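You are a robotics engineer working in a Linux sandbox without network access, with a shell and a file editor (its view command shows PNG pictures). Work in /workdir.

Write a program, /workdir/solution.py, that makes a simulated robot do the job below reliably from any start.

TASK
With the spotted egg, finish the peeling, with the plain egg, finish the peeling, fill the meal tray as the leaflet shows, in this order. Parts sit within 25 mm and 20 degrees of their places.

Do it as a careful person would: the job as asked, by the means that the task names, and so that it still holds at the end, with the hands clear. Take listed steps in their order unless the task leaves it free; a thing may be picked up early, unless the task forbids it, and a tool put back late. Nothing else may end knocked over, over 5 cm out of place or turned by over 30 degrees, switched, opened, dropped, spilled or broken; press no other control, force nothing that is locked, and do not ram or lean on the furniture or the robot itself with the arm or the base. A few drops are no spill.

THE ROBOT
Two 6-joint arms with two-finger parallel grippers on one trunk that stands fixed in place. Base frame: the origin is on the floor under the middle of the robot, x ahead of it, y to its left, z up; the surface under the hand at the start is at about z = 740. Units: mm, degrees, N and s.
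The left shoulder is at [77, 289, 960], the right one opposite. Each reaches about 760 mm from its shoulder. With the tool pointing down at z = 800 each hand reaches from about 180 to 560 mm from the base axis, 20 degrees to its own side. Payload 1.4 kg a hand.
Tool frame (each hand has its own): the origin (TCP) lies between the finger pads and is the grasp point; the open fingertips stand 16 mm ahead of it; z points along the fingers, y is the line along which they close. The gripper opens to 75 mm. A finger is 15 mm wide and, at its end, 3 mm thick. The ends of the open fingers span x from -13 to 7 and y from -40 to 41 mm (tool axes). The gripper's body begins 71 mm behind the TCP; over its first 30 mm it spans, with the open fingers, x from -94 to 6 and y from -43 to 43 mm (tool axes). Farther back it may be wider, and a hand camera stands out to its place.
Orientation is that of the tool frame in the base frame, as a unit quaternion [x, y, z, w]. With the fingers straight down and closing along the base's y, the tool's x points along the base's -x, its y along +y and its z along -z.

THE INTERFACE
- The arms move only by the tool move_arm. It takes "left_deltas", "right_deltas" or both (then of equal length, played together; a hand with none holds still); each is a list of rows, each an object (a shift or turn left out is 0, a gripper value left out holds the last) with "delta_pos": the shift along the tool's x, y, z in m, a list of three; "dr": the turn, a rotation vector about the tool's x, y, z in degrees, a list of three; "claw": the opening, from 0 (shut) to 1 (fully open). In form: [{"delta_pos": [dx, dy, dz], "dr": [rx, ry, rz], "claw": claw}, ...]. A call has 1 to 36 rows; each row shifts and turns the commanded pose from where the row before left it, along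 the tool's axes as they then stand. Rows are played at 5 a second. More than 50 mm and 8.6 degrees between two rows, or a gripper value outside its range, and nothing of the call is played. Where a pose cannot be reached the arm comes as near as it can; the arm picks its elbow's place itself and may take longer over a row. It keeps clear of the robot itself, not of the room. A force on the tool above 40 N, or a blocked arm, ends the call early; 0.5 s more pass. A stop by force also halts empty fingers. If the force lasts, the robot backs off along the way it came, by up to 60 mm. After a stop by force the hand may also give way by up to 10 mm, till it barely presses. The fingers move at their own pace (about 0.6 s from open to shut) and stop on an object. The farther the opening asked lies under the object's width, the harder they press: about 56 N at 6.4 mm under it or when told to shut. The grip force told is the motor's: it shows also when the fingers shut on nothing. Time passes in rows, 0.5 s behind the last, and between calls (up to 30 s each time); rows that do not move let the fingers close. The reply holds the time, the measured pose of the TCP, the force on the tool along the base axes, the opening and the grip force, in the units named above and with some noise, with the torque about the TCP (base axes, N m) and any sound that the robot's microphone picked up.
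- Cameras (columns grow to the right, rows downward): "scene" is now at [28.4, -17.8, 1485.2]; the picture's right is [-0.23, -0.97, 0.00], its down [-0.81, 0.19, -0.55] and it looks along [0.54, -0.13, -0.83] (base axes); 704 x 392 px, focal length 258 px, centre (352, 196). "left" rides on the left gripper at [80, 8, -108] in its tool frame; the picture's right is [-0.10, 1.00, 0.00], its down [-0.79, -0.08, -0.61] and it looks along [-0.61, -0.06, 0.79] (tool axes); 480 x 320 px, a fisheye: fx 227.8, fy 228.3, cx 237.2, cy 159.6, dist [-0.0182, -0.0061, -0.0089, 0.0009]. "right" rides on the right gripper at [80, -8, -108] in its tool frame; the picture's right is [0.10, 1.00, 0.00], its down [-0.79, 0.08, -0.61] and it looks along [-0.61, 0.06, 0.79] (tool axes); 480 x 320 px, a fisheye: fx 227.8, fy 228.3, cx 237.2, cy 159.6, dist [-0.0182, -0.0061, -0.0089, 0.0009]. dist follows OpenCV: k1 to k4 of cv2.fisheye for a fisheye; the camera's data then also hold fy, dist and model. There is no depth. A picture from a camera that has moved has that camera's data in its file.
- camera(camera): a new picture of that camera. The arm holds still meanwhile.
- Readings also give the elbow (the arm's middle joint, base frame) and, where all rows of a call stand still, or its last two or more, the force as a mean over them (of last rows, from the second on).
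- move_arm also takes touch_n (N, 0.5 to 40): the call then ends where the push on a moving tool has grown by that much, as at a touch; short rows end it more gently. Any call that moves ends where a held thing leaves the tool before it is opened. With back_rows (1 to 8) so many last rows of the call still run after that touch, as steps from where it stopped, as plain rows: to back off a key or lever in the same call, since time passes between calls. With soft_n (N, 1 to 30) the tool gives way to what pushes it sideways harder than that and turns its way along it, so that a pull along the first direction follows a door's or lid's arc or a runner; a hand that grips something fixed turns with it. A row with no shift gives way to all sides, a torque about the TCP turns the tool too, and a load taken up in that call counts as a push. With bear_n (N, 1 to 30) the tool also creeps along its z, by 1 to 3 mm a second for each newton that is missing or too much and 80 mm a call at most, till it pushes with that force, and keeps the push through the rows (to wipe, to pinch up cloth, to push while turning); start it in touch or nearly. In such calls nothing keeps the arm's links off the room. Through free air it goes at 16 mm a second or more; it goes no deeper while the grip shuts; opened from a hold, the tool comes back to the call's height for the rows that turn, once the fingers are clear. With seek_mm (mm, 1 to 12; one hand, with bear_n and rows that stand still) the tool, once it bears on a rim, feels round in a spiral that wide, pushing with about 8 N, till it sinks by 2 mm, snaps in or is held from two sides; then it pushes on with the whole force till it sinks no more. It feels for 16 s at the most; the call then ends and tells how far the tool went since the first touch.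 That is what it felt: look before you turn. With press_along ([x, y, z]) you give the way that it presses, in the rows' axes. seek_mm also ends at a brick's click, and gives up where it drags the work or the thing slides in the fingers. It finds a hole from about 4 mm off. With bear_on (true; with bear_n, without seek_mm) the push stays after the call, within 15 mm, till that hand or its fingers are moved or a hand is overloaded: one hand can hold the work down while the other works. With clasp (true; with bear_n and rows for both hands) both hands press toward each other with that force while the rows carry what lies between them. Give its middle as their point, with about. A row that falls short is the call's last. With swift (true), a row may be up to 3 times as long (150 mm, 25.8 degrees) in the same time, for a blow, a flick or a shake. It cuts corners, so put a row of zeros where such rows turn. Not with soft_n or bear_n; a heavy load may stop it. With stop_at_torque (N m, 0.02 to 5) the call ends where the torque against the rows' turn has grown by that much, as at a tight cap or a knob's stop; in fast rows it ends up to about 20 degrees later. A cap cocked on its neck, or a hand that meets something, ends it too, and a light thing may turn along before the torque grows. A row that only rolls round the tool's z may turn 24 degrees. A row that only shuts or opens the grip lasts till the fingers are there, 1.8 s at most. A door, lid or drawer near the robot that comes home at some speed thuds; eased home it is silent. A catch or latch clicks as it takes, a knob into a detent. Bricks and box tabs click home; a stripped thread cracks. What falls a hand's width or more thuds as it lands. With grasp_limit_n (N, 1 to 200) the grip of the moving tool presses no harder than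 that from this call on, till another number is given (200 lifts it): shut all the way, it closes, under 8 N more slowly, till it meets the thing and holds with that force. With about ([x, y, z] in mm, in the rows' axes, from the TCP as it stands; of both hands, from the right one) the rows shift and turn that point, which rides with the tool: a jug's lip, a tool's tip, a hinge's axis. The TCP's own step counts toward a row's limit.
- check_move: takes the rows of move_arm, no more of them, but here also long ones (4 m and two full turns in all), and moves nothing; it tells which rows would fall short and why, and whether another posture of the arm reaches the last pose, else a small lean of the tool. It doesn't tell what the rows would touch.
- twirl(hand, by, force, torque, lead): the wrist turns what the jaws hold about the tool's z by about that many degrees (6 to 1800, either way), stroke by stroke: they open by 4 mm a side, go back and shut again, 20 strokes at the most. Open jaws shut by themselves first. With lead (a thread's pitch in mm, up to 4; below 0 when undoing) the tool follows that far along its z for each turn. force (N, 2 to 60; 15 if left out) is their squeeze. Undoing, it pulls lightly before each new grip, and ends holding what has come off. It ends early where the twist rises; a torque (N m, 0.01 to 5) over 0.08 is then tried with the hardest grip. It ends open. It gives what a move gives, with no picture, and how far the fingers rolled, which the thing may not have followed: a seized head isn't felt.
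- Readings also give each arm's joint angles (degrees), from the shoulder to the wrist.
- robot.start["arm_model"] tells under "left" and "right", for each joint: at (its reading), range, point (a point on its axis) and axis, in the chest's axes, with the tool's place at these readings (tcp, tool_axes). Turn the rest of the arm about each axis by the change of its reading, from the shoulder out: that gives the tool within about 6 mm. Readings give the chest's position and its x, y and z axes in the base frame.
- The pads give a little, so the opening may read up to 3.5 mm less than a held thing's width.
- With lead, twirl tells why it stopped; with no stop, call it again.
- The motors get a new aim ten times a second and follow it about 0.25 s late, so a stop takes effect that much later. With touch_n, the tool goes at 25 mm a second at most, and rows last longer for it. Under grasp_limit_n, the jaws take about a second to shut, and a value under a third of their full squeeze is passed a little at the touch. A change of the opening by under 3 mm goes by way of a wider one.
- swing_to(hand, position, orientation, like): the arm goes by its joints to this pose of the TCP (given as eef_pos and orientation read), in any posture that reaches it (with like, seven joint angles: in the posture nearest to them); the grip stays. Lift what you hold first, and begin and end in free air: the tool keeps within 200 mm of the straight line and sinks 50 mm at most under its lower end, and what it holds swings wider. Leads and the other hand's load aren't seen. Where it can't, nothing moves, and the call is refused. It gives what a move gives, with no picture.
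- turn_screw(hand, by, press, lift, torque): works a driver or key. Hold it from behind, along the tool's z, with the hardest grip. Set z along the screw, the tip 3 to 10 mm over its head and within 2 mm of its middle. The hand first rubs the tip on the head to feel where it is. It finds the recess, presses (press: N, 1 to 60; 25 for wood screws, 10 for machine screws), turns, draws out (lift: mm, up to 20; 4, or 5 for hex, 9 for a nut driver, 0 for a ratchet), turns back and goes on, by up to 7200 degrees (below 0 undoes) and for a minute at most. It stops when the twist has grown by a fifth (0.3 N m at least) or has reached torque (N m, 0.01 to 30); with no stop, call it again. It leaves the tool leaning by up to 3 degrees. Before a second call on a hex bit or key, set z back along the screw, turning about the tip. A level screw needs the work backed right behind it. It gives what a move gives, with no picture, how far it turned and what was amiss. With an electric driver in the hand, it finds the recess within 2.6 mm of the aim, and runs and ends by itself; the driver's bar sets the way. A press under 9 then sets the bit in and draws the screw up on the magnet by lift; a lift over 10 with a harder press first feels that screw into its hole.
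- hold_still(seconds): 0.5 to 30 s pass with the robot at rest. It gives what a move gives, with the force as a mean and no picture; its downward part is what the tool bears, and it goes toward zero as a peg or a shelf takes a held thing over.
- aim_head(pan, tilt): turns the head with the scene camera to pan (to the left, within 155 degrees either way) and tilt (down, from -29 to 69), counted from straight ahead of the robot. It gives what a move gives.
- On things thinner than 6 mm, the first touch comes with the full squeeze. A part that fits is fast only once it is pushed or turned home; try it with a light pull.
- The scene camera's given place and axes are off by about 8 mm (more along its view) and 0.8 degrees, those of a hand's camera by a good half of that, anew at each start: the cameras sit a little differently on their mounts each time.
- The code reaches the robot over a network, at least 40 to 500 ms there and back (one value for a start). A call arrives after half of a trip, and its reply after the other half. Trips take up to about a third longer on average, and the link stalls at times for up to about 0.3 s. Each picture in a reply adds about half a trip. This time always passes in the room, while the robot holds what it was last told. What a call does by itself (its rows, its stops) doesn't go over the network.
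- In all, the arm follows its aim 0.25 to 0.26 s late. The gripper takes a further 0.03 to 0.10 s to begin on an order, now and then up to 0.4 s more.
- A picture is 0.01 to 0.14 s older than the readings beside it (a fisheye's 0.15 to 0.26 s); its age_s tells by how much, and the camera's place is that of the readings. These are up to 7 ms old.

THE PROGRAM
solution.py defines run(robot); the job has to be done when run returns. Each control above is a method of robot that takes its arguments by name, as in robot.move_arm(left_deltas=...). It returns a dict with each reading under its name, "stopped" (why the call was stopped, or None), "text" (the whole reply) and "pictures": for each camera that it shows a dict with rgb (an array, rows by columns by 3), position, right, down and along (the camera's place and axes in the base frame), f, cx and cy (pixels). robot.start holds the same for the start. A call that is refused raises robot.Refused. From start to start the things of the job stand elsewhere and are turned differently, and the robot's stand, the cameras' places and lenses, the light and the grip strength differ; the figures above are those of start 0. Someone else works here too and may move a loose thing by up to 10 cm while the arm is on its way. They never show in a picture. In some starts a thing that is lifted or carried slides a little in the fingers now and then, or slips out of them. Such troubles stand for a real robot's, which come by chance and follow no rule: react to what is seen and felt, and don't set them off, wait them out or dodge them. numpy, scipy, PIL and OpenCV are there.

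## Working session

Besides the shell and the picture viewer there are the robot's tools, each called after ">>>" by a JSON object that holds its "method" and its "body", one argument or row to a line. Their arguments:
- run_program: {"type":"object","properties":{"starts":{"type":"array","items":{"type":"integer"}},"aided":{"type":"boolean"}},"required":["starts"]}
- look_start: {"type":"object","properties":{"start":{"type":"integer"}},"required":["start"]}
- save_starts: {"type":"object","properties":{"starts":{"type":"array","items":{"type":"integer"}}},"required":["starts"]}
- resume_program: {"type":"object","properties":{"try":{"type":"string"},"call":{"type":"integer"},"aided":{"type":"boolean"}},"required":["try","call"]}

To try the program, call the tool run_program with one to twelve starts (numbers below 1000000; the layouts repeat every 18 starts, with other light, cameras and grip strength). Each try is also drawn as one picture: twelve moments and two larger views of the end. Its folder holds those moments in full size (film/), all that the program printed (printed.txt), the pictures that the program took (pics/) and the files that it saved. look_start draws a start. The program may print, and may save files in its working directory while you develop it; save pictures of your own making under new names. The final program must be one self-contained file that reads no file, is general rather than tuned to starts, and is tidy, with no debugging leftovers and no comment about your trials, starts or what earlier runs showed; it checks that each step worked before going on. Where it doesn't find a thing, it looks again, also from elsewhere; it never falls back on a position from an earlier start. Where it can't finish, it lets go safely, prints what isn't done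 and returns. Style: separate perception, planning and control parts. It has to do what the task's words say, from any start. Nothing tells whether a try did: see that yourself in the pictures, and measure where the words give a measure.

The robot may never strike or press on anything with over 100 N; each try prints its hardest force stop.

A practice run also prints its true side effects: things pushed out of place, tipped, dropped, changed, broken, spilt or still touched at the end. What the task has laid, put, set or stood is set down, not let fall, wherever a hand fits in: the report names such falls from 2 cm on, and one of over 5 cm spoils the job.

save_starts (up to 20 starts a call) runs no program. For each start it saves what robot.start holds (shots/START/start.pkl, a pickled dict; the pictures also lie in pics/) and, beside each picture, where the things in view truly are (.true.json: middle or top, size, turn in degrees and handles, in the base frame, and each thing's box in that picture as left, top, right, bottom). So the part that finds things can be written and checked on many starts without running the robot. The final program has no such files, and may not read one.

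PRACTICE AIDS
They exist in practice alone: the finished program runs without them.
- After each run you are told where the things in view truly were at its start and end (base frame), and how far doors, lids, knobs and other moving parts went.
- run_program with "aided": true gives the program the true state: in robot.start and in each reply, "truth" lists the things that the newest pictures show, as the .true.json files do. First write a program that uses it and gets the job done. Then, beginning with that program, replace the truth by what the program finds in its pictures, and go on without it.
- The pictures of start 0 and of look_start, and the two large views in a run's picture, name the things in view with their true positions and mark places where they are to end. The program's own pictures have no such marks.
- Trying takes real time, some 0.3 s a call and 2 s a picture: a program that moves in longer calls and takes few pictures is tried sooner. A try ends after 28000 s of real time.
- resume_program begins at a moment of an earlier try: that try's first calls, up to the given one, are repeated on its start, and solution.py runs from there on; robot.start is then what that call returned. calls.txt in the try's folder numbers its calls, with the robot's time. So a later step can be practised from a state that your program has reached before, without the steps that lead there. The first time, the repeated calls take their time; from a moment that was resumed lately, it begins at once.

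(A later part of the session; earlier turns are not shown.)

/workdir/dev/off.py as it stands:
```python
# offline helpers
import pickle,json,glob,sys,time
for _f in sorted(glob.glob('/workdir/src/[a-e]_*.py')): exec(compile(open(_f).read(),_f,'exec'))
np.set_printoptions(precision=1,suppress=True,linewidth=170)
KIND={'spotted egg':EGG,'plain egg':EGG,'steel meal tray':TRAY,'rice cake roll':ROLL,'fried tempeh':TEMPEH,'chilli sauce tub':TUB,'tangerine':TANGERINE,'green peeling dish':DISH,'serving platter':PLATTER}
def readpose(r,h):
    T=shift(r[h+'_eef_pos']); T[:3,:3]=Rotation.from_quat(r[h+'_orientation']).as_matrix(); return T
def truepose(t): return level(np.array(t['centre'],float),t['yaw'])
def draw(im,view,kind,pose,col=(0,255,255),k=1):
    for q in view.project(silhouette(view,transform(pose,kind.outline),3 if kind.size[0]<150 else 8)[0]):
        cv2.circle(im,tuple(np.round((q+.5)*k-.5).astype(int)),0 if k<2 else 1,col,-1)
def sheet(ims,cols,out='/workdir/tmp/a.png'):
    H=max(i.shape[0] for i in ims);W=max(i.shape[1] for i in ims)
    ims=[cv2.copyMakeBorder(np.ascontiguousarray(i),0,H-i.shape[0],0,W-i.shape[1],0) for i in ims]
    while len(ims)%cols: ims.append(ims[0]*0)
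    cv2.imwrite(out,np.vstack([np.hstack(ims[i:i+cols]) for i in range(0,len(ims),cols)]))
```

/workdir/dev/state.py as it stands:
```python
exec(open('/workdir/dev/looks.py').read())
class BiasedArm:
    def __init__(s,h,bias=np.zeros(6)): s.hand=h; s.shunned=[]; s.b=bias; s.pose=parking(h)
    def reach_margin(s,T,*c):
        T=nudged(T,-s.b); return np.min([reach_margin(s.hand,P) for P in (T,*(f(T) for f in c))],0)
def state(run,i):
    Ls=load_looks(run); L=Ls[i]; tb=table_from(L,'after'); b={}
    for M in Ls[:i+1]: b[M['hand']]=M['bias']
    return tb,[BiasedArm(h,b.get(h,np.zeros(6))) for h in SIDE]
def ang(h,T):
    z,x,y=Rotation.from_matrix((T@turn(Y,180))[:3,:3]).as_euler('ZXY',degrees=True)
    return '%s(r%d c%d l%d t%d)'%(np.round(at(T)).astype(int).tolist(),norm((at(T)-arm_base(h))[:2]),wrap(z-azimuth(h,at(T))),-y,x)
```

```bash
cd /workdir && sed -n 330,808p src/b_perception.py
```

```text
    seen = sample(view.seen, pixels)
    if leaflet is not None:
        seen *= ~behind_leaflet(view, leaflet, grid)
    colour = sample(view.colour_of(kind), pixels) * seen
    patch = ground_grid(middle, radius, cell)
    yaws = np.arange(0, min(kind.period, 180), {ROLL: 10, TEMPEH: 15, EGG: 30}.get(kind, 6)) if kind.period else [0]
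    scores = []
    for yaw in yaws:
        inside = footprint(view, outline_of(view, kind, level(middle, yaw)), patch)
        ring = cv2.dilate(inside, np.ones((7, 7))) - cv2.dilate(inside, np.ones((3, 3)))
        scores.append(correlate(2 * colour - seen, inside / inside.sum())
                      - 0.7 * correlate(ramp(colour, 0.5, 1), ring / ring.sum()))
    best = np.where((abs(grid - middle)[..., :2] <= reach).all(-1), np.max(scores, 0), -1)
    hits = []
    while len(hits) < most and best.max() > 0.05:
        spot = np.unravel_index(best.argmax(), best.shape)
        pose = level(grid[spot], yaws[np.argmax([score[spot] for score in scores])])
        hits.append((float(best[spot]), pose))
        best[(abs(transform(inverse(pose), grid)) < 1.3 * kind.half).all(-1)] = -1
    return hits


def tray_direction(view, pose):
    """The empty tray's pose or the same turned half round, whichever leaves the floors free of edges."""
    steepness = np.hypot(*np.gradient(view.log_brightness))
    floors = ground_grid(np.zeros(3), TRAY.half[:2], 4.0).reshape(-1, 3)
    floors = floors[hollow_distance(TRAY, floors + 100 * Z) < -16]

    def roughness(candidate):
        pixels = view.project(transform(candidate, floors))
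        return dot(sample(steepness, pixels), sample(view.seen, pixels)) / (sample(view.seen, pixels).sum() + 1)

    return min((pose, pose @ turn(Z, 180)), key=roughness)


def tub_stance(view, table, tub, position):
    """The tub's pose near a position that best matches the red and white in the picture: standing, on its lid,
    or on its side in some direction. In doubt, it lies as it did."""
    middle = table.at_rest(TUB, position)
    grid, patch = ground_grid(middle, 90, 1.8), ground_grid(middle, 66, 1.8)
    red, light, seen = (sample(image, view.project(grid)) for image in (view.colour_of(TUB), view.brightness, view.seen))
    light = light / np.percentile(light, 75)
    as_red = seen * (red - (1 - red) * ramp(light, 0.25, 0.6))
    as_white = seen * (0.4 * (1 - red) * ramp(light, 0.8, 1.2) - red)
    poses = [level(middle, 0), tipped(level(middle, 0), ON_LID), *tipped(level(middle, np.arange(0, 360, 15)), ON_SIDE)]
    best = []
    for pose in poses:
        wall, lid, label = (footprint(view, transform(pose, part), patch) for part in (TUB_WALL, TUB_LID, TUB.outline))
        reds = wall & ~lid | label if at(inverse(pose) @ view.pose)[2] > TUB.half[2] else wall
        score = (correlate(as_red, reds) + correlate(as_white, (wall | lid) & ~reds)) * (norm(grid - middle) < 24)
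        alike = ramp(dot(pose[:3, 2], tub.pose[:3, 2]), 0.5, 0.9)
        best.append((score.max() * (1 + 0.15 * alike), shift(grid.reshape(-1, 3)[score.argmax()] - middle) @ pose))
    return max(best, key=lambda entry: entry[0])[1]


def leaflet_points(across, up):
    """Points on the leaflet's face (its own frame) from shares of its half width and its length."""
    lean = np.radians(LEAFLET_LEAN)
    up = np.asarray(up) * LEAFLET_LENGTH
    return np.c_[up * np.sin(lean), np.asarray(across) * LEAFLET_WIDTH / 2, up * np.cos(lean)]


def find_leaflet(view):
    """Pose of the leaflet: a pale board with the blue table before it and beside its foot."""
    face = leaflet_points(*combinations(np.linspace(-0.96, 0.96, 9), [0.03, 0.15, 0.4, 0.9]))
    around = np.vstack([leaflet_points(np.linspace(-1, 1, 16), np.zeros(16)) - 14 * X,
                        leaflet_points(*combinations([-1.05, 1.05], [0.02, 0.06, 0.1, 0.15, 0.2]))])
    blue = cv2.GaussianBlur(ramp(view.blue - view.red, 0.12, 0.3), (0, 0), 1)
    paper = cv2.GaussianBlur(view.pale * ramp(view.brightness / np.percentile(view.brightness, 97), 0.4, 0.9), (0, 0), 1)
    best, span, count = np.array([780.0, -80.0, 0.0]), np.array([180.0, 450.0, 30.0]), (19, 31, 11)
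    for _ in range(3):
        x, y, yaw = combinations(*(np.linspace(b - s, b + s, n) for b, s, n in zip(best, span, count)))
        poses = level(np.c_[x, y, np.full(len(x), TABLE_Z)], yaw)
        score = (sample(paper - blue, view.project(transform(poses, face))).mean(1)
                 + sample(blue, view.project(transform(poses, around))).mean(1))
        best, span, count = np.c_[x, y, yaw][score.argmax()], 3 * span / count, (9, 9, 9)
    return poses[score.argmax()] if score.max() > 0.9 else None


# ---------------------------------------------------------------- eggs and their shell

EGG_POINTS, EGG_NORMALS = on_egg(np.arange(240) * 137.508, np.degrees(np.arccos(np.linspace(-1, 1, 242)[1:-1])))
EGG_BARE = is_bare(EGG_POINTS)
EGG_AREAS = norm(EGG_POINTS / EGG.half ** 2) * EGG.half[1] * 4 / len(EGG_POINTS)


def egg_pixels(view, poses):
    """Pixels of an egg's surface points, and how squarely each faces the camera."""
    points = transform(poses, EGG_POINTS)
    return view.project(points), dot(transform(attitude(poses), EGG_NORMALS), unit(at(view.pose) - points)).clip(0)


def egg_matches(view, poses, offsets):
    """How well an egg's brown and white match the picture, for each pose and each offset in pixels.
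    Brown counts most, since loose shell and steel look like the white."""
    evidence = np.stack([2 * view.orange - 1, 1.4 * view.pale - 1 + 0.3 * view.orange]) * view.seen
    margin = 1 + np.abs(offsets).max()
    evidence = np.pad(evidence, ((0, 0), (2 * margin,) * 2, (2 * margin,) * 2)).astype(np.float32)
    _, height, width = evidence.shape
    pixels, facing = egg_pixels(view, poses)
    pixels = (np.round(pixels).astype(int) + 2 * margin).clip(margin, [width - margin, height - margin])
    cells = (EGG_BARE * height + pixels[..., 1]) * width + pixels[..., 0]
    weights = (facing * EGG_AREAS).astype(np.float32)
    return np.stack([dot(evidence.take(cells + down * width + right), weights) for right, down in offsets], -1)


def fit_egg(view, egg, position, height_doubt):
    """Fit of an egg that lies near a position. The nearer that is to its last pose,
    the more it is held to its last attitude."""
    expected = egg.pose
    trust = ramp(norm(position - at(expected)), 45, 15)
    yaw, roll = combinations(yaw_of(expected) + np.arange(-180, 180, 15), np.arange(0, 360, 20))
    poses = shift(position) @ turn(Z, yaw) @ turn(X, roll)
    pixel_size = norm(position - at(view.pose)) / view.focal[0]
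    offsets = np.round(np.stack(combinations(*[np.arange(-12, 12.1, 3)] * 2), -1) / pixel_size).astype(int)
    matches = egg_matches(view, poses, offsets)

    def likely(poses):
        alike = np.sum(poses[..., :3, :3] * expected[:3, :3], -2)
        return (0.01 + trust * 0.1) * alike[..., 0] + (0.01 + trust * 0.03) * alike[..., 2]

    scores, fits = matches.max(1), []
    for weight in (1, 1, 0, 0):
        best = np.argmax(scores + weight * likely(poses))
        middle = view.on_plane(view.project(position) + offsets[matches[best].argmax()], position[2])
        frame = level(middle, yaw[best])
        fit = fit_outline(view.moved(inverse(frame)), EGG, turn(X, roll[best]),
                          (5, 5, height_doubt, 12, 5, 12), (5, 3, 2), egg.scale)
        fits.append(replace(fit, pose=frame @ fit.pose))
        scores[(abs(wrap(yaw - yaw[best])) < 25) & (abs(wrap(roll - roll[best])) < 45)] = -9
    return max(fits, key=lambda fit: egg_match(view, fit.pose) + 0.4 * fit.agreeing + likely(fit.pose))


def egg_match(view, pose):
    return egg_matches(view, pose, [(0, 0)])[0]


def spottiness(view, pose):
    """Share of an egg's brown that is dark spots; NaN if too little of it shows."""
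    size = int(4.5 * view.focal[0] / norm(at(pose) - at(view.pose))) * 2 + 1
    disc = cv2.getStructuringElement(cv2.MORPH_ELLIPSE, (size, size))
    dips = np.minimum(np.log(cv2.medianBlur(view.rgb[..., 0].copy(), size + 4) + 6.0) - view.log_red,
                      cv2.morphologyEx(view.log_red, cv2.MORPH_BLACKHAT, disc))
    pixels, facing = egg_pixels(view, pose @ turn(X, np.arange(-6, 7, 3)))
    brown = (facing * sample(view.seen, pixels) > 0.6) & ~EGG_BARE & (sample(view.orange, pixels) > 0.5)
    return np.mean(sample(dips, pixels)[brown] > 0.2) if brown.sum() > 60 else np.nan


def note_litter(view, table):
    """Update the map of loose shell wherever the picture shows the dish's floor."""
    view = copy(view)
    for egg in table.eggs:
        view.hide(transform(egg.pose, 1.12 * EGG.outline))
    points = transform(table.dish.pose, DISH_FLOOR)
    pixels = view.project(points)
    at_rim = view.along_to_plane(unit(points - at(view.pose)), TABLE_Z + DISH.size[2])
    visible = (sample(view.seen, pixels) > 0.99) & (hollow_distance(DISH, transform(inverse(table.dish.pose), at_rim)) < -5)
    shell = (visible * (sample(view.red > -0.25, pixels) > 0.9)).astype(np.uint8)
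    table.litter = np.where(visible, cv2.morphologyEx(shell, cv2.MORPH_OPEN, np.ones((3, 3))), table.litter)


def raggedness(view, egg):
    """How far the outline of a held egg, seen against the bare table, strays from an ellipse."""
    bare = (view.blue - view.red > 0.15).astype(np.uint8)
    clear = cv2.erode(view.seen.astype(np.uint8), np.ones((5, 5)))
    rows, columns = np.nonzero((cv2.dilate(bare, np.ones((3, 3))) - bare) * clear)
    edge = (np.c_[columns, rows] - view.project(at(egg.pose))) * norm(at(egg.pose) - at(view.pose)) / view.focal[0]
    x, y = edge[norm(edge) < 42].T
    terms = np.c_[x, y, x * x, y * y, x * y]
    return np.std(terms @ np.linalg.lstsq(terms, np.ones(len(x)), rcond=None)[0]) * EGG.half.mean() / 2


def litter_at(table, points, radius):
    """Area (mm²) of the loose shell within a radius of each point, seen from above."""
    disc = norm(ground_grid(np.zeros(3), radius, FLOOR_CELL)) <= radius
    cells = (transform(inverse(table.dish.pose), points) - DISH_FLOOR[0, 0]) / FLOOR_CELL
    return sample(correlate(table.litter, disc), cells[..., 1::-1]) * FLOOR_CELL ** 2


# ---------------------------------------------------------------- the hand in its own camera

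# Corners of an open finger's silhouette near its tip (tool frame): apex, inner edge, outer edge.
FINGER_EDGES = np.array([[10.7, 36.25, 20.0], [-11.0, 37.0, 4.0], [5.0, 46.9, -11.1]])


def mount_error(view, tool):
    """The step (base axes) from the camera's given pose to its true one, judged by where the
    open fingers appear; None if they can't be made out."""
    share = np.linspace(0.33, 1, 12)[:, None]
    lines = [(apex + share * (end - apex), np.tile(unit(end - apex), (12, 1)), apex + share * (other - apex))
             for apex, inner, outer in (transform(tool, FINGER_EDGES * [1, side, 1]) for side in (1, -1))
             for end, other in ((inner, outer), (outer, inner))]
    points, directions, inside = (np.vstack(column) for column in zip(*lines))
    normals = image_normals(view, points, directions, inside)[1]
    darkness = -np.log(view.brightness + 10)
    shifts = np.stack(combinations(*[np.arange(-15, 15.1, 1.5)] * 2, np.arange(-24, 24.1, 4)), -1)
    shifts = shifts @ view.pose[:3, :3].T
    pixels = view.project(points - shifts[:, None])
    contrast = sample(darkness, pixels - 1.5 * normals) - sample(darkness, pixels + 2 * normals)
    step = np.r_[shifts[contrast.clip(-0.3, 0.3).sum(1).argmax()], 0, 0, 0]

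    def finger_pixels(trial):
        return view.project(transform(view.pose @ inverse(nudged(view.pose, trial)), points))

    for reach in (2.5, 1.5):
        edges, found = find_steps(-view.brightness, np.ones_like(darkness), finger_pixels(step), normals, reach, 4)
        fit = least_squares(lambda trial: np.r_[dot(finger_pixels(trial) - edges, normals)[found], trial[3:] / 0.4],
                            step, loss='cauchy', f_scale=0.5)
        step = fit.x
    return step if np.sum(abs(fit.fun[:-3]) < 0.6) > 0.7 * len(points) else None


def hide_hand(view, tool, opening):
    """Mark what the hand's own fingers and body cover."""
    finger = np.array([[8, -0.8, 17], [8, 3, 17], [-8, -0.5, 12], [-70, 0, -36], [8, 0, -60], [8, 30, -52],
                       [8, 33, -62]]) + opening / 2 * Y
    for side in (1, -1):
        view.hide(transform(tool, finger * [1, side, 1]))
    view.hide(transform(tool, np.stack(combinations([-94, 9], [-46, 46], [-110, -57]), -1)))


# ---------------------------------------------------------------- keeping track of the table

def share_in_view(view, table, thing):
    view = without_rims(view, table, thing.kind, at(thing.pose))
    return sample(view.seen, view.project(silhouette(view, outline_of(view, thing.kind, thing.pose))[0])).mean()


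def is_plausible(view, kind, fit, trust=0.0):
    """Whether a fit has the kind's outline and colour. With `trust`, from 0 to 1, less of the outline will do."""
    body = outline_of(view, kind, fit.pose)
    middle = (body.min(0) + body.max(0)) / 2
    shrunk = middle + (body - middle) * (0.93 if kind in HOLLOWS else 0.6)
    pixels = view.project(silhouette(view, shrunk)[0])
    seen = sample(view.seen, pixels)
    coloured = dot(sample(view.colour_of(kind), pixels), seen) > (0.35 if kind is TUB else 0.5) * seen.sum()
    return (coloured and fit.visible > 0.3 and fit.agreeing > (0.5 if kind is EGG else 0.62) - 0.19 * trust
            and (kind is not EGG or egg_match(view, fit.pose) > 0.08))


def turned_like(pose, kind, earlier):
    """Of a level pose and the same turned half round, the one nearer to an earlier pose."""
    flip = earlier is not None and kind.period > 0 and dot(pose[:3, 0], earlier[:3, 0]) < 0
    return pose @ turn(Z, 180) if flip else pose


def fit_close_up(view, table, thing, guess, doubt):
    """Fit of a thing in a hand's picture, from a guess; `doubt` is that of the view's height and tilt."""
    kind = thing.kind
    if kind is EGG:
        return fit_egg(view, thing, table.at_rest(kind, at(guess)), doubt[0] + 1)
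    if kind is TUB and is_tipped(kind, stance := tub_stance(view, table, thing, at(guess))):
        return fit_outline(view, kind, stance, (4, 4, doubt[0], 0.1, 0.1, 5), (4, 2.5, 2))
    guess = level(table.at_rest(kind, at(guess)), yaw_of(turned_like(guess, kind, thing.pose)))
    tilt = doubt[1] if kind in HOLLOWS else 0.1
    spread = (15, 15, doubt[0], tilt, tilt, 8 if kind.period else 0.1)
    if kind is TRAY:
        return fit_tray(view, guess, spread)
    return fit_outline(view, kind, guess, spread, VESSEL_REACHES if kind in HOLLOWS else FOOD_REACHES)


def other_levels(view, table, kind, guesses):
    """For the guesses where a food may be perched on the tray, the other one of the two poses in that line of sight."""
    for guess in guesses:
        low = TABLE_Z + HOLLOWS[TRAY][0] + kind.half[2]
        lying, perched = (view.along_to_plane(unit(at(guess) - at(view.pose)), z) for z in (low, low + PERCH))
        if table.may_perch(kind, perched):
            yield shift(lying if is_perched(kind, at(guess)) else perched) @ attitude(guess)


def is_obstructed(table, thing, pose):
    """Whether a wall of the tray or another food leaves a food over the tray no room to lie on its floor."""
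    if not table.may_perch(thing.kind, at(pose)):
        return False
    ring = rounded_rectangle(*(2 * thing.kind.half[:2] - 14), 11, 0)
    points = transform(level(np.r_[at(pose)[:2], TABLE_Z + 18], yaw_of(pose)), along_loop(ring, 5.0)[0])
    return any(other.distance(points).min() < 0 for other in table.things if other is not thing)


def find_close_up(view, table, thing, doubt, reach):
    """Fit of a thing where it last was or, failing that, within reach of there; None if there is none."""
    kind = thing.kind

    def fits_from(guesses, doubt):
        for guess in guesses:
            clear = without_rims(view, table, kind, at(guess))
            fit = fit_close_up(clear, table, thing, guess, doubt)
            taken = any(other is not thing and other.pose is not None and kind not in HOLLOWS
                        and other.distance(at(fit.pose)[None])[0] < 0 for other in table.foods)
            trust = ramp(norm(at(fit.pose) - at(thing.pose)), 25, 12) * (kind not in HOLLOWS)
            afloat = is_perched(kind, at(fit.pose)) and kind not in HOLLOWS and not is_obstructed(table, thing, fit.pose)
            if is_plausible(clear, kind, fit, trust) and not taken and not afloat:
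                yield fit

    def quality(fit):
        turned = abs(wrap(yaw_of(fit.pose) - yaw_of(thing.pose), kind.period or 1))
        strayed = norm(at(fit.pose) - at(thing.pose))
        return fit.agreeing + 0.5 * fit.visible - 0.15 * ramp(turned, 15, 80) - 0.15 * ramp(strayed, 15, 100)

    fits = list(fits_from([thing.pose], doubt))
    if not (fits and fits[0].agreeing > (0.7 if kind is EGG else 0.8)) or is_obstructed(table, thing, fits[0].pose):
        guesses = [pose for _, pose in search(view, kind, at(thing.pose), reach, table.leaflet, 1 if kind in HOLLOWS else 3)]
        if kind in HOLLOWS:
            guesses += [thing.pose] + [shift(at(pose)) @ attitude(thing.pose) for pose in guesses]
            doubt = np.multiply(doubt, 2)
        fits += fits_from([*guesses, *other_levels(view, table, kind, guesses)], doubt)
    return max(fits, key=quality, default=None)


def levelling_step(table, thing, pose, tool):
    """The rise and the tilt of the tool that would show a thing, seen at `pose`, level and at rest."""
    settled = table.settled(thing.kind, pose)
    level_pose = settled if thing.kind in HOLLOWS else shift(at(settled)) @ attitude(pose)
    return step_between(tool, level_pose @ inverse(pose) @ tool) * [0, 0, 1, 1, 1, 0]


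def note_pose(table, thing, pose):
    """Note where a thing has been seen to rest; what lies in a vessel goes along with it."""
    before, inside = thing.pose, table.contents(thing)
    thing.pose = table.settled(thing.kind, pose)
    for food in inside:
        food.pose = thing.pose @ inverse(before) @ food.pose


def steadied(view, egg, fit):
    """The pose of an egg's fit; if the egg lies as before, with its attitude averaged over the views of it.
    Steep views count the most."""
    unmoved = norm(at(fit.pose) - at(egg.pose)) < 14 and angle_between(fit.pose, egg.pose) < 35
    weight = fit.visible ** 2 * unit(at(view.pose) - at(fit.pose))[2] ** 6
    egg.certainty = weight + unmoved * min(egg.certainty, 1.0)
    return nudged(fit.pose, (1 - weight / egg.certainty) * step_between(attitude(fit.pose), attitude(egg.pose)))


def push_back_leaflet(table, food):
    """Correct the leaflet's rough pose where a food, seen from close up, would lie under its edge."""
    if table.leaflet is not None:
        local = transform(inverse(table.leaflet) @ food.pose, food.kind.outline)
        overlap = np.max(local[abs(local[:, 1]) < LEAFLET_WIDTH / 2 - 30, 0] + 8, initial=0)
        table.leaflet = table.leaflet @ shift(min(overlap, 25) * X)


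def fit_held(view, thing, tool):
    """Pose of a thing between the fingers, where it may have slid or swung; None if it can't be made out."""
    view = view.moved(inverse(tool))
    swing = 12 if thing.kind.period else 3
    fit = fit_outline(view, thing.kind, inverse(tool) @ thing.pose, (1.0, 0.7, 4, 3, swing, 4), FOOD_REACHES, thing.scale)
    return tool @ fit.pose if is_plausible(view, thing.kind, fit) else None


def hide_food(view, food):
    view.hide(transform(food.pose, np.vstack([TUB_LID, TUB_LID * [1, 1, -1]]) if food.kind is TUB else food.kind.outline))


def gap_to(thing, position):
    """How far a position lies beside a thing, seen from above."""
    local = transform(inverse(levelled(thing.pose)), position[None])[0] * [1, 1, 0]
    return prism_distance(local, (*thing.kind.half[:2], 500), thing.kind.corner)


def without_neighbours(view, table, thing):
    """The view with the other foods round a thing marked as hidden."""
    view = copy(view)
    for other in table.foods:
        if other is not thing and other.pose is not None and norm(at(other.pose) - at(thing.pose)) < 2 * SEARCH_REACH:
            hide_food(view, other)
    return view


def without_rims(view, table, kind, position):
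    """The view with what the tray and the platter cover before a food that lies in or behind them marked as hidden."""
    view = copy(view)
    for vessel in (table.tray, table.platter):
        if kind in HOLLOWS or is_perched(kind, position) or vessel.pose is None or gap_to(vessel, position) > 70:
            continue
        columns, rows = np.meshgrid(*(np.arange(0, n, 2) for n in view.seen.shape[::-1]))
        rim = view.on_plane(np.stack([columns, rows], -1), TABLE_Z + vessel.kind.size[2])
        before = dot(rim - position, unit((at(view.pose) - position) * [1, 1, 0])) > 12
        covered = before & (norm(rim - position) < 100)
        local = transform(inverse(vessel.pose), rim[covered])
        if vessel.covers(position):
            covered[covered] = hollow_distance(vessel.kind, local) > -1
        else:
            covered[covered] = prism_distance(local, vessel.kind.half, vessel.kind.corner) < 1
        view.seen = view.seen & (cv2.resize(covered.astype(np.uint8), view.seen.shape[::-1]) == 0)
    return view


def is_telling(thing, fit, tool):
    """Whether a fit that wasn't asked for is better than what is known: a vessel's must be
    sure, and a distant food's only tells that it has moved."""
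    if thing.kind in HOLLOWS:
        return fit.agreeing > 0.78 and fit.visible > 0.35
    return gap_to(thing, at(tool)) < 80 or norm(at(fit.pose) - at(thing.pose)) > 18


def inspect(view, table, tool, doubt, wanted=(), held=None):
    """Update the things near the hand from a picture of its camera, searching widely for the wanted ones.
    Returns the things shown and the error found in the tool's height and tilt."""
    def near(things, limit):
        close = [thing for thing in things if thing.pose is not None and thing is not held
                 and (thing in wanted or gap_to(thing, at(tool)) < limit)]
        return sorted(close, key=lambda thing: (thing not in wanted, gap_to(thing, at(tool))))

    shown, corrected, gauge = [], tool, None
    for thing in near(table.vessels, 110) + near(table.foods, 140):
        alone = without_neighbours(view, table, thing)
        if thing not in wanted and share_in_view(alone, table, thing) < (0.35 if thing.kind in HOLLOWS else 0.62):
            continue
        gauged = gauge is not None and gap_to(gauge, at(thing.pose)) < 45
        fit = find_close_up(alone, table, thing, (0.3, 0.3) if gauged else doubt, SEARCH_REACH if thing in wanted else 40)
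        if fit is None or thing not in wanted and not is_telling(thing, fit, tool):
            continue
        if gauge is None or thing in wanted[:1] and not gauged:
            change = nudged(corrected, levelling_step(table, thing, fit.pose, corrected)) @ inverse(corrected)
            view, fit.pose, corrected, gauge = view.moved(change), change @ fit.pose, change @ corrected, thing
        note_pose(table, thing, steadied(view, thing, fit) if thing.kind is EGG else fit.pose)
        if thing.kind not in HOLLOWS:
            push_back_leaflet(table, thing)
        shown.append(thing)
    if all(egg in shown and egg not in table.contents(table.tray) for egg in table.eggs):
        tell_eggs_apart(view, table)
    if table.dish in shown:
        note_litter(view, table)
    return shown, step_between(tool, corrected)


def tell_eggs_apart(view, table):
    """Give the eggs, both in view, each other's pose if the plain one has the more spots."""
    spotted, plain = table.eggs
    if spottiness(view, plain.pose) > spottiness(view, spotted.pose) + 0.025:
        spotted.pose, plain.pose = plain.pose, spotted.pose


def colour_misfit(view, kind, pose):
    """How far the colour at a pose lies from that of the kind, for the kinds that are all orange."""
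    typical = {EGG: -0.48, TEMPEH: -0.63, TANGERINE: -0.9}
    pixels = view.project(transform(pose, 0.5 * kind.outline))
    return abs(np.median(sample(view.blue, pixels)) - typical[kind]) if kind in typical else 0.0


def find_alike(view, table, things, ruled_out):
    """Rough poses for things of one colour anywhere on the table, as far as they can be seen."""
    middle, reach = WORK_AREA.mean(0), np.ptp(WORK_AREA, axis=0) / 2
    places, costs = [], {}
    for kind in dict.fromkeys(thing.kind for thing in things):
        for score, pose in search(view, kind, np.r_[middle, TABLE_Z + kind.half[2]], reach, table.leaflet, len(things) + 2):
            position = view.on_plane(view.project(at(pose)), table.at_rest(kind, at(pose))[2])
            fit = fit_outline(view, kind, shift(position) @ attitude(pose), (8, 8, 0.1, 0.1, 0.1, 8), (4, 2.5, 2))
            if score + fit.agreeing < 0.9 or any(norm(position - other) < 36 for other in ruled_out):
                continue
            place = next((k for k, other in enumerate(places) if norm(other - position) < 36), len(places))
            if place == len(places):
                places.append(position)
            costs[kind, place] = (colour_misfit(view, kind, fit.pose) - score - 0.5 * fit.agreeing, fit.pose)
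    matrix = np.full((len(things), len(places) + len(things)), 0.5)
    for row, thing in enumerate(things):
        expected = table.dish.pose if thing.pose is None and thing.kind is EGG else thing.pose
        for place, position in enumerate(places):
            strayed = 0.5 if expected is None else ramp(norm((position - at(expected))[:2]), 0, 200)
            matrix[row, place] = costs.get((thing.kind, place), [9])[0] + 0.8 * strayed
    return {things[row]: costs[things[row].kind, place][1]
            for row, place in zip(*linear_sum_assignment(matrix)) if place < len(places)}


def survey(view, table, wanted, ruled_out=()):
    """Find the wanted things in a wide view of the table, though not at the positions ruled out,
    and return those that it shows. A pose known from close up is kept unless the thing has clearly moved."""
    if table.leaflet is None:
        table.leaflet = find_leaflet(view)
    shown = []
    for group in ([table.dish], [table.tray], [table.platter], *([food for food in table.foods if food.kind in kinds]
                  for kinds in ((ROLL,), (TUB,), (EGG, TEMPEH, TANGERINE)))):
        poses = find_alike(view, table, group, ruled_out) if set(group) & set(wanted) else {}
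        for thing in (thing for thing in poses if thing in wanted):
            shown.append(thing)
            pose = tray_direction(view, poses[thing]) if thing.pose is None and thing.kind is TRAY else poses[thing]
            if thing.pose is None or norm((at(pose) - at(thing.pose))[:2]) > 35:
                note_pose(table, thing, turned_like(pose, thing.kind, thing.pose))
    return shown
```

```bash
cd /workdir && cat src/e_job.py
```

```text
# ======================================================================
# The job
# ======================================================================

HEAD_AIMS = ((-5, 56), (-25, 50), (15, 50), (-5, 66))
LAST_LOOK = 28.0            # height above a grasp from which the hand aims for the last time
CARRY_HEIGHT = 44.0
RUB_FORCE, EGG_FORCE, FIRM_FORCE, SCOUR_FORCE, FAR_FORCE = 2, 8, 15, 20, 30
SCOUR_DEPTHS = (19, 25)     # how far the command lies below the floor for a first and a second try
DRAW_DEPTH, SCOOP_DEPTH = 20, 30
REMOTE = 705.0              # from this distance on, a thing that escapes the fingers may end out of reach
SHELL_AREA = 450.0          # the least that shows of a loose piece, in mm²
SHELL_THICKNESS = 1.7       # what a piece adds to the opening once it is loose under a pad
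RAGGED = 0.65               # an egg's outline is rounder than this unless a piece is pinched with it


class Job:
    def __init__(self, robot):
        self.robot = robot
        self.table = Table()
        self.arms = [Arm(robot, hand) for hand in SIDE]
        self.active = self.arms[0]      # the arm that moved last
        self.held = None                # the thing in its hand
        self.hold = None                # the pose of that thing in the tool's frame
        self.held_width = 0.0
        self.setback = None             # the setback that is still to be recovered from
        self.shown = []                 # the things that the last look showed
        self.drawn = []                 # the vessels that have been drawn nearer
        self.returned = []              # an egg for each time that shell came along with it

    # ------------------------------------------------------------ moving about

    def travel(self, arm, goal, opening=FULL_OPENING):
        """Take an arm over the things to a pose, with the other arm out of the way."""
        for other in self.arms:
            if other is not arm:
                self.park(other)
        self.fly(arm, goal, opening)

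    def fly(self, arm, goal, opening=FULL_OPENING):
        self.active = arm
        if self.held is None:
            arm.fly(plan_path(self.table, arm, goal, opening), 0, opening)
        else:
            arm.fly(plan_path(self.table, arm, goal, arm.opening, self.held), 4)
            self.track(arm)

    def is_parked(self, arm):
        return norm(at(arm.pose) - at(parking(arm.hand))) < 40

    def park(self, *arms):
        for arm in arms:
            if not self.is_parked(arm):
                self.fly(arm, parking(arm.hand))

    def track(self, arm):
        """Let the held thing's pose follow the hand."""
        if self.held is not None:
            self.held.pose = arm.pose @ self.hold

    def is_holding(self, arm):
        return self.held is not None and arm.opening > self.held_width - 14

    # ------------------------------------------------------------ looking

    def wide_views(self):
        """Views of the whole table: the scene camera's with several aims, then those of the hands."""
        for pan, tilt in HEAD_AIMS:
            self.park(*self.arms)
            self.robot.aim_head(pan=pan, tilt=tilt)
            picture = self.robot.camera(camera='scene')['pictures']['scene']
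            yield View(picture, camera_pose(picture))
        for arm in self.arms:
            for tool in lookouts(arm.hand):
                self.travel(arm, tool)
                yield arm.look()

    def find_all(self):
        """Look over the table, from one place after another, until everything has been seen."""
        table = self.table
        for view in self.wide_views():
            survey(view, table, [thing for thing in table.everything if thing.pose is None])
            if table.things == table.everything:
                return

    def look(self, arm, *wanted):
        """Look with a hand's camera, and correct the arm and the things near it. The wanted things must show."""
        view, tool = arm.look(), arm.pose
        if self.held is not None:
            if not self.is_holding(arm):
                raise Setback(f'the {self.held.name} has slipped out')
            self.track(arm)
            pose = fit_held(view, self.held, tool)
            if pose is not None:
                self.held.pose, self.hold = pose, inverse(tool) @ pose
            hide_food(view, self.held)
        self.shown, error = inspect(view, self.table, tool, (4, 2) if arm.gaugings else (8, 3), wanted, self.held)
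        arm.correct(error, any(thing.kind in HOLLOWS for thing in self.shown))
        self.track(arm)
        for thing in wanted:
            if thing not in self.shown:
                raise Lost(thing)
        return view.moved(arm.pose @ inverse(tool))

    def overlook(self, thing, *more, plan=viewpoint):
        """A view from above that shows a thing, and maybe more."""
        require(thing, *more)
        move = cheapest(self.arms, partial(plan, self.table, thing))
        if move is None:
            raise Stuck(thing)
        self.travel(move.arm, move.place)
        return self.look(move.arm, thing, *more)

    def examine(self, *things):
        """Like overlook, from other sides if need be; None if no view shows the things."""
        views = []
        return views[0] if self.persist(lambda: views.append(self.overlook(*things)), lambda: views, 4) else None

    def seek(self, thing):
        """Look for a lost thing where it last was, then wherever a wide view shows one like it."""
        last, ruled_out = thing.pose, []
        with suppress(Setback):
            self.overlook(thing)
            return
        for view in self.wide_views():
            if not survey(view, self.table, [thing], ruled_out):
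                continue
            with suppress(Lost):
                if thing.pose is not last:
                    self.overlook(thing)
                return
            ruled_out.append(at(thing.pose))
            if last is None:
                thing.pose = None
            else:
                note_pose(self.table, thing, last)
                last = thing.pose

    # ------------------------------------------------------------ gripping

    def approach(self, thing, move, plan, above=raised, opening=FULL_OPENING):
        """Bring the hand over a thing, and return the move as `plan(arm, bound)` renews it after each look."""
        arm = move.arm
        for looks in range(6):
            self.travel(arm, above(move.grasp.tool), opening)
            self.look(arm, thing)
            move = plan(arm, np.inf)
            if move is None:
                raise Setback(f'no way to get at the {thing.name}')
            if is_close(arm.pose, above(move.grasp.tool), looks):
                return move
        raise Setback(f'the hand did not come to rest over the {thing.name}')

    def reach_for(self, thing, move, plan):
        """Bring the open fingers just above a thing, and aim them for the last time."""
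        move = self.approach(thing, move, plan)
        grasp, before = move.grasp, thing.pose
        move.arm.come_over(grasp.tool, LAST_LOOK, raised, grasp.width + 2 * grasp.gap)
        self.look(move.arm, thing)
        if norm(at(thing.pose) - at(before)) > 12:
            raise Setback(f'the {thing.name} has moved')
        grasp.tool = shift(at(thing.pose) - at(before)) @ grasp.tool
        return move

    def pick_up(self, thing, grasps_of, places_for, force):
        """Take a thing with a grasp that suits one of the places that `places_for(arm, fine)` gives;
        returns the move, or None if no arm has one."""
        def plan(arm, bound):
            return plan_move(self.table, arm, thing, grasps_of(thing), places_for(arm, False), bound)

        move = cheapest(self.arms, plan)
        if move is None:
            return None
        move = self.reach_for(thing, move, plan)
        arm, grasp = move.arm, move.grasp
        arm.come_down(grasp.tool)
        if is_scoop(grasp.tool):
            arm.scoop(grasp.tool, SCOOP_DEPTH, grasp.width + 4)
        else:
            arm.settle(grasp.tool, 2.0)
        arm.grip(force)
        if not -9 < arm.opening - grasp.width < 7:
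            raise Missed(thing)
        self.held, self.held_width = thing, arm.opening
        self.hold = gripped(thing, grasp.tool if is_scoop(grasp.tool) else arm.pose)
        self.lift(arm)
        return move

    def lift(self, arm):
        """Lift the held thing to the height at which it is carried."""
        self.track(arm)
        position = at(self.held.pose)
        arm.rise(max(0, self.table.at_rest(self.held.kind, position)[2] + CARRY_HEIGHT - position[2]))
        self.track(arm)

    def placing(self, arm, places_for):
        """The tool's pose for the best of the places that the held thing can be brought to."""
        grasp = Grasps(arm.pose[None], np.array([arm.opening + 1]), np.array([RELEASE_GAP]), np.zeros(1))
        move = best_place(self.table, arm, self.held, grasp, places_for(arm, True))
        if move is None:
            raise Setback(f'no room to set the {self.held.name} down')
        return move.place

    def carry(self, arm, place, places_for, *vessel):
        """Carry the held thing over a place, renewing that after each look; returns the place."""
        for looks in range(5):
            self.travel(arm, lifted(place, CARRY_HEIGHT))
            self.look(arm, *vessel)
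            place = self.placing(arm, places_for)
            if is_close(arm.pose, lifted(place, CARRY_HEIGHT), looks):
                break
        return place

    def lay_down(self, arm, place, places_for, *vessel):
        """Set the held thing down at the best of the places, and see where it has come to rest."""
        thing = self.held
        place = self.carry(arm, place, places_for, *vessel)
        arm.come_over(place, LAST_LOOK, lifted)
        arm.take_up_slack()
        arm.go(lifted(place, -2), 9)
        self.let_go(arm, release_opening(self.table, thing, arm.pose, arm.opening + 1.5))
        self.look(arm, thing)

    def let_go(self, arm, opening, pressed=False):
        """Open the fingers as far as there is room, lift the hand if it is among the things, and open it fully.
        A hand that may be `pressed` on something goes straight up first, so as not to drag it along.
        Fingers that can't open then have lifted a vessel from inside, and set it down again."""
        self.track(arm)
        if self.held is not None:
            note_pose(self.table, self.held, self.held.pose)
            self.held = None
        for egg in self.table.eggs:
            egg.certainty = 0.0
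        low, width = arm.pose, arm.opening
        arm.release(opening)
        if at(low)[2] < TABLE_Z + 75:
            if pressed:
                arm.rise(15)
            arm.go(raised(arm.pose, HOVER + 5), 15)
        arm.set_fingers(FULL_OPENING, 2)
        if arm.opening < FULL_OPENING - 3:
            arm.go(low, 6)
            arm.set_fingers(width + 1.5)
            raise Setback('the fingers were wedged')

    def transfer(self, thing, grasps_of, places_for, *vessel, force=FIRM_FORCE):
        """Move a thing to one of the places; False if no arm can."""
        dish = self.table.dish
        among_shell = thing.peeled and dish.covers(at(thing.pose))
        move = self.pick_up(thing, grasps_of, places_for, EGG_FORCE if thing.kind is EGG else force)
        if move is None:
            return False
        if among_shell and not dish.covers(at(move.place)) and self.returned.count(thing) < 3:
            self.check_for_shell(move.arm)
        self.lay_down(move.arm, move.place, places_for, *vessel)
        return True

    def draw_nearer(self, thing):
        """Draw a thing a little nearer with the shut fingers, laid on top of a food or dipped into a vessel;
        False if no arm can. No vessel is drawn twice."""
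        is_vessel = thing.kind in HOLLOWS
        plan = partial(plan_tug if is_vessel else plan_draw, self.table, thing)
        move = None if thing in self.drawn else cheapest(self.arms, plan)
        if move is None:
            return False
        move = self.approach(thing, move, plan, lifted, 0.0)
        self.drawn += [thing] * is_vessel
        move.arm.draw(move.grasp.tool, move.place, 0 if is_vessel else DRAW_DEPTH)
        self.look(move.arm, thing)
        return True

    # ------------------------------------------------------------ setbacks

    def set_aside(self, arm):
        """Set the held thing down at the nearest free place."""
        self.lift(arm)
        self.look(arm)
        places = spare_places(self.table, self.held)
        self.lay_down(arm, self.placing(arm, lambda arm, fine: places), lambda arm, fine: places)

    def recover(self):
        """After a setback: set down what is held, lift the hand clear, and find what was lost."""
        arm, thing = self.active, self.held
        arm.shunned.append(arm.pose)
        arm.wait_for_fingers()
        if self.is_holding(arm):
            self.set_aside(arm)
        else:
            self.let_go(arm, arm.opening + 10, pressed=True)
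            if thing is not None:
                self.look(arm, thing)
        if isinstance(self.setback, Lost):
            self.seek(self.setback.thing)
            for food in self.table.contents(self.setback.thing):
                if food not in self.shown:
                    self.seek(food)
        self.setback = None

    def persist(self, step, done, tries):
        """Repeat a step until it is done, with a recovery after each setback."""
        for arm in self.arms:
            arm.shunned = []
        while tries > 0:
            try:
                if self.setback is not None:
                    self.recover()
                if not done():
                    step()
                if done():
                    return True
                tries -= 1
            except Setback as setback:
                print('Setback:', setback)
                self.setback = setback
                tries -= setback.tries_used
        return False

    # ------------------------------------------------------------ peeling

    def scour_egg(self, egg, piece, work):
        """Take an egg up and rub a piece of its shell off on the floor of the dish, until that is seen to lie there."""
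        table = self.table

        def scouring(arm, fine):
            return scouring_places(table, arm, egg, piece)

        move = self.pick_up(egg, side_grasps, scouring, SCOUR_FORCE)
        if move is None:
            return self.turn_egg(egg)
        arm = move.arm
        spot = self.carry(arm, move.place, scouring, table.dish) @ self.hold
        hover, before = arm.pose, litter_at(table, at(spot)[None], 36)

        def came_off():
            return litter_at(table, at(spot)[None], 36) > before + SHELL_AREA

        for depth in SCOUR_DEPTHS:
            place = spot @ inverse(self.hold)
            arm.come_over(place, LAST_LOOK, lifted)
            arm.scour(place, depth, SCOUR_SWAY + 5)
            work[piece] -= 0.3 if piece == UNDERSIDE else 0.2
            arm.go(hover, 12)
            self.look(arm)
            if came_off():
                work[piece] = 0
                break
        self.put_back(arm)
        if came_off():
            work[piece] = 0

    def put_back(self, arm):
        """Lay the held egg at a clean place in the dish."""
        def resting(arm, fine):
            return resting_places(self.table, arm, self.held)

        self.lay_down(arm, self.placing(arm, resting), resting, self.table.dish)

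    def check_for_shell(self, arm):
        """Look at the held egg against the bare table, and put it back if a loose piece has come along."""
        egg = self.held
        self.travel(arm, showing_pose(self.table, arm, egg))
        if raggedness(arm.look(), egg) > RAGGED:
            self.returned.append(egg)
            self.put_back(arm)
            raise Setback(f'a piece of shell came along with the {egg.name}')

    def turn_egg(self, egg):
        """Lay an egg that can't be worked on where it is at a better place in the dish."""
        if not (self.transfer(egg, grasps_for, lambda arm, fine: resting_places(self.table, arm, egg), self.table.dish)
                or self.bring_nearer(egg)):
            raise Stuck(egg)

    def rub_flanks(self, egg, work):
        """Slide the lightly shut fingers down an egg's flanks, until both pieces are felt to come loose and part them."""
        def plan(arm, bound):
            return plan_rub(self.table, arm, egg, bound)

        move = cheapest(self.arms, plan) if self.table.dish.covers(at(egg.pose)) else None
        if move is None:
            return self.turn_egg(egg)
        move = self.reach_for(egg, move, plan)
        arm, top = move.arm, raised(move.grasp.tool, RUB_TO - RUB_FROM - 1)
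        arm.come_down(top)
        for _ in range(3):
            arm.settle(top, 2.0)
            arm.grip(RUB_FORCE)
            if not -6 < arm.opening - move.grasp.width < 7:
                raise Missed(egg)
            parted = arm.opening + 1.6 * SHELL_THICKNESS
            work[FLANKS] -= arm.stroke_down(RUB_TO - RUB_FROM, lambda: arm.opening > parted) / 25
            if arm.opening > parted:
                work[FLANKS] = 0
            if work[FLANKS] <= 0:
                break
            arm.set_fingers(arm.opening + 8)
            arm.go(top, 8)
        self.let_go(arm, release_opening(self.table, egg, arm.pose, arm.opening + 1.5))
        self.look(arm, egg)

    def peel(self, egg):
        """Take the shell off an egg. A piece is done with once it was seen or felt to come loose,
        or has been rubbed several times as far as a piece needs."""
        work = dict.fromkeys((UNDERSIDE, CAP, FLANKS), 1.0)

        def step():
            require(self.table.dish, egg)
            piece = next(piece for piece in work if work[piece] > 0)
            if piece == FLANKS:
                self.rub_flanks(egg, work)
            else:
                self.scour_egg(egg, piece, work)

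        egg.peeled = self.persist(step, lambda: max(work.values()) <= 0, 24)
        return egg.peeled

    # ------------------------------------------------------------ filling the tray

    def bring_nearer(self, thing):
        """Carry a thing that is hard to get at to a handier spot, or draw it there; False if no arm can."""
        if thing not in self.shown:
            self.overlook(thing)
            return True
        distance, wall = distance_out(thing), wall_before(self.table, thing)
        if distance > REMOTE and wall is None and self.draw_nearer(thing) and distance_out(thing) < distance - 4:
            return True
        nearer, force = nearer_places(self.table, thing), FAR_FORCE if thing.kind.period else FIRM_FORCE
        return (self.transfer(thing, partial(far_grasps, self.table), lambda arm, fine: nearer, force=force)
                or wall is not None and self.draw_nearer(wall) or self.draw_nearer(thing))

    def stand_up(self, tub):
        """Turn a tub that has tipped over back toward standing, at a free place."""
        places = spare_places(self.table, tub)
        if not (self.transfer(tub, grasps_for, lambda arm, fine: places) or self.bring_nearer(tub)):
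            raise Stuck(tub)

    def make_room(self, food):
        """Set the other egg or roll down anew if it lies in the tray, but well off its place."""
        table = self.table
        for twin in table.contents(table.tray):
            if twin.kind is food.kind and twin is not food and not is_served(table, twin, 9, 9):
                self.transfer(twin, grasps_for, partial(meal_places, table, twin), table.tray)

    def serve(self, food):
        """Take a food to its place, by way of other spots if no arm can do it in one move.
        An egg is lifted out of its loose shell by its ends, or by its flanks if that brought a piece along."""
        table, relayed = self.table, False

        def is_done():
            return is_served(table, food, 17, 15)

        def step():
            nonlocal relayed
            require(table.tray, food)
            match_rolls(table)
            if is_tipped(food.kind, food.pose):
                return self.stand_up(food)
            in_shell = food.peeled and table.dish.covers(at(food.pose)) and not relayed
            grasps_of = (end_grasps, side_grasps)[self.returned.count(food) % 2] if in_shell else grasps_for
            if is_done() or self.transfer(food, grasps_of, partial(meal_places, table, food), table.tray):
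                return
            relay = relay_places(table, self.arms, food, meal_place(table, food))
            if relay is None:
                self.make_room(food)
                raise Stuck(table.tray)
            if self.transfer(food, grasps_of, lambda arm, fine: relay):
                relayed = True
            elif in_shell:
                self.turn_egg(food)
            elif not self.bring_nearer(food):
                raise Stuck(food)

        self.persist(step, is_done, 20)

    def confirm(self, food):
        """Whether a food lies well within the bounds of its place, by a look from above and, in doubt, from a second side."""
        table = self.table

        def step():
            self.overlook(food, table.tray, plan=top_view if food.kind is EGG else viewpoint)
            self.active.shunned.append(self.active.pose)

        if is_served(table, food, 60, 90):
            self.persist(step, lambda: food in self.shown and is_served(table, food, 15, 12), 2)
        return is_served(table, food, 19, 15)

    def fill_tray(self):
        table = self.table
        view = self.examine(table.tray)
        if view is None:
            return
        table.tray.pose = tray_direction(view, table.tray.pose)
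        nearer_roll_first(table)
        astray = table.foods
        for _ in range(3):
            for food in astray:
                self.serve(food)
            self.shown = []
            astray = [food for food in table.foods if not self.confirm(food)]
            if not astray:
                return

    # ------------------------------------------------------------ from start to end

    def work(self):
        table = self.table
        self.persist(self.find_all, lambda: table.things == table.everything, 1)
        self.examine(table.dish, *table.eggs)
        if all(self.peel(egg) for egg in table.eggs):
            self.fill_tray()

    def withdraw(self):
        """Leave both hands empty and clear of the table."""
        def clear():
            return self.held is None and all(map(self.is_parked, self.arms))

        def lower_and_open():
            arm = self.active
            if self.held is not None:
                self.track(arm)
                arm.go(shift(self.table.at_rest(self.held.kind, at(self.held.pose)) - at(self.held.pose)) @ arm.pose, 6)
            self.let_go(arm, arm.opening + 10)

        for _ in range(3):
            if self.persist(lambda: self.park(*self.arms), clear, 3):
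                return
            self.setback = None
            self.persist(lower_and_open, lambda: self.held is None, 1)

    def report(self):
        undone = [f'the {egg.name} is not peeled' for egg in self.table.eggs if not egg.peeled]
        undone += [f'the {food.name} is not in its place' for food in self.table.foods if not is_served(self.table, food, 25, 20)]
        print('Not done: ' + '; '.join(undone) + '.' if undone else 'Both eggs are peeled and the tray is filled.')


def run(robot):
    job = Job(robot)
    try:
        job.work()
    except Exception as error:
        print('The work was broken off:', repr(error))
    job.withdraw()
    job.report()
```

```bash
cd /workdir && cat dev/perchbench.py dev/dropover.py dev/serveonly.py; cat dev/looks.py | head -70; ls runs/057_start0
```

```text
# perchbench.py RUNs : inspect() again on stored looks; foods over the tray against the truth
exec(open('/workdir/dev/state.py').read())
from collections import Counter
TN={'plain egg':'plain egg','spotted egg':'spotted egg','tub':'chilli sauce tub','tangerine':'tangerine','tempeh':'fried tempeh','first roll':'rice cake roll','second roll':'rice cake roll'}
N=Counter()
for run in sys.argv[1:]:
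    try: Ls=load_looks(run)
    except Exception: continue
    peeled='PEELED' in open(f'/workdir/runs/{run}/trace.txt').read()
    for i,L in enumerate(Ls):
        if not L['truth']: continue
        tb=table_from(L,'after'); v=None
        if tb.tray.pose is None: continue
        for e in tb.eggs: e.peeled=peeled
        for t in tb.foods:
            p=L['before'].get(t.name); c=[q for q in L['truth'] if q['name']==TN[t.name]]
            if p is None or L['held']==t.name or not c or not(t.name in L['wanted'] or t.name in L['shown']): continue
            q=min(c,key=lambda q:norm(np.array(q['centre'])-at(p))); c=np.array(q['centre'],float)
            if not tb.tray.covers(c,40) or norm(c-at(p))>100: continue
            if v is None:
                v,tool,bgr=view_of(L,'tray' in L['shown'])
                if L['held']: hide_food(v,named(tb,L['held']))
            keep=t.pose; t.pose=p
            f=find_close_up(without_neighbours(v,tb,t),tb,t,(0.3,0.3) if 'tray' in L['shown'] else (4,2),SEARCH_REACH if t.name in L['wanted'] else 40); t.pose=keep
            true=is_perched(t.kind,c); got='none' if f is None else 'perched' if is_perched(t.kind,at(tb.settled(t.kind,f.pose))) else 'floor'
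            N[t.kind.name,'perched' if true else 'floor',got]+=1
            if (got=='perched')!=true or got=='none' and t.name in L['shown']:
                print(run,i,t.name,'wanted' if t.name in L['wanted'] else '-','true',true,got,f and ('%.2f %.2f'%(f.agreeing,f.visible),at(f.pose)-c),flush=True)
for k in sorted(N): print(k,N[k])
_carry0 = Job.carry; _D = {}
def _carry(self, arm, place, places_for, *vessel):
    table, thing = self.table, self.held
    if 'rng' not in _D:
        _D['rng'] = np.random.default_rng(int(at(table.tray.pose)[0] * 7)); _D['todo'] = set(_D['rng'].choice([f.name for f in table.foods[2:]], 3, replace=False)) | {'plain egg'}
    if vessel and vessel[0] is table.tray and thing.name in _D['todo']:
        _D['todo'].discard(thing.name); _S['n'] = 0
        for other in self.arms:
            if other is not arm: self.park(other)
        path = plan_path(table, arm, lifted(place, CARRY_HEIGHT), arm.opening, thing)
        over = [k for k, p in enumerate(path) if k > 0 and table.tray.covers(at(p @ self.hold)) and norm((at(p) - at(place))[:2]) > 25]
        if over:
            arm.fly(path[:_D['rng'].choice(over) + 1], 4); self.track(arm)
            where = transform(inverse(table.tray.pose), at(thing.pose)[None])[0]
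            arm.set_fingers(arm.opening + 12, 4); arm.grip(15)
            _log('DROPPED', thing.name, where); print('dropped', thing.name, where)
            raise Setback('dropped')
    return _carry0(self, arm, place, places_for, *vessel)
Job.carry = _carry
def _work(self):
    table = self.table
    self.find_all()
    self.examine(table.dish, *table.eggs)
    self.fill_tray()
Job.work = _work
exec(open('/workdir/dev/off.py').read())
def load_looks(run): 
    import io
    return pickle.load(open(f'/workdir/runs/{run}/looks.pkl','rb'))
def view_of(L,after=True):
    bgr=cv2.imdecode(L['jpg'],1); pic=dict(L['picture'],rgb=bgr[...,::-1].copy())
    tool1=nudged(L['reading'],L['bias']); tool0=nudged(L['reading'],L['bias0'])
    tool=tool1 if after else tool0
    v=View(pic,camera_pose(pic),L['tint']); v.pose=tool@inverse(tool1)@L['cam']; hide_hand(v,tool,L['opening'])
    return v,tool,bgr
def table_from(L,key='before'):
    tb=Table(); tb.leaflet=L['leaflet']
    for t in [tb.dish,tb.tray,tb.platter]+tb.foods: t.pose=L[key].get(t.name)
    return tb
def named(tb,n): return next(t for t in [tb.dish,tb.tray,tb.platter]+tb.foods if t.name==n)
def overlay(L,crop=None,k=1,label='',tb=None,shown=None,v=None):
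    v0,tool,bgr=view_of(L); v=v or v0; tb=tb or table_from(L,'after'); shown=L['shown'] if shown is None else shown
    im=cv2.resize(bgr,None,fx=k,fy=k,interpolation=cv2.INTER_CUBIC)
    for t in tb.things:
        if gap_to(t,at(tool))<200:
            col=(0,255,255) if t.name in shown else (255,255,0) if t.name==L['held'] else (0,0,255)
            draw(im,v,t.kind,t.pose,col,k)
            if t.kind is EGG:
                P,N=on_egg(np.array([0,0,0,0.]),np.array([10,45,80,110.])); P=transform(t.pose,P); N=transform(attitude(t.pose),N)
                for q,n,p in zip(v.project(P),N,P):
                    if dot(n,at(v.pose)-p)>0: cv2.circle(im,tuple(np.round((q+.5)*k-.5).astype(int)),2,(255,0,0),-1)
    if crop is not None:
        c=v.project(at(named(tb,crop[0]).pose)); h=crop[1]
        im=cv2.copyMakeBorder(im,*[int(400*k)]*4,0); x,y=((c.clip(-100,600)+400)*k).astype(int); h=int(h*k); im=im[y-h:y+h,x-h:x+h].copy()
    cv2.putText(im,label,(3,14),0,.5,(255,255,255),1); return im
if __name__=='__main__' and len(sys.argv)>3 and sys.argv[0].endswith('looks.py'):
    Ls=load_looks(sys.argv[1]); cols=int(sys.argv[2]); k=float(sys.argv[3]); crop=None if sys.argv[4]=='-' else (sys.argv[4].split(':')[0],int(sys.argv[4].split(':')[1]))
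    sheet([overlay(Ls[int(i)],crop,k,i) for i in sys.argv[5:]],cols)
calls.txt
film.png
looks.pkl
moves.txt
printed.txt
solution.py
trace.txt
```

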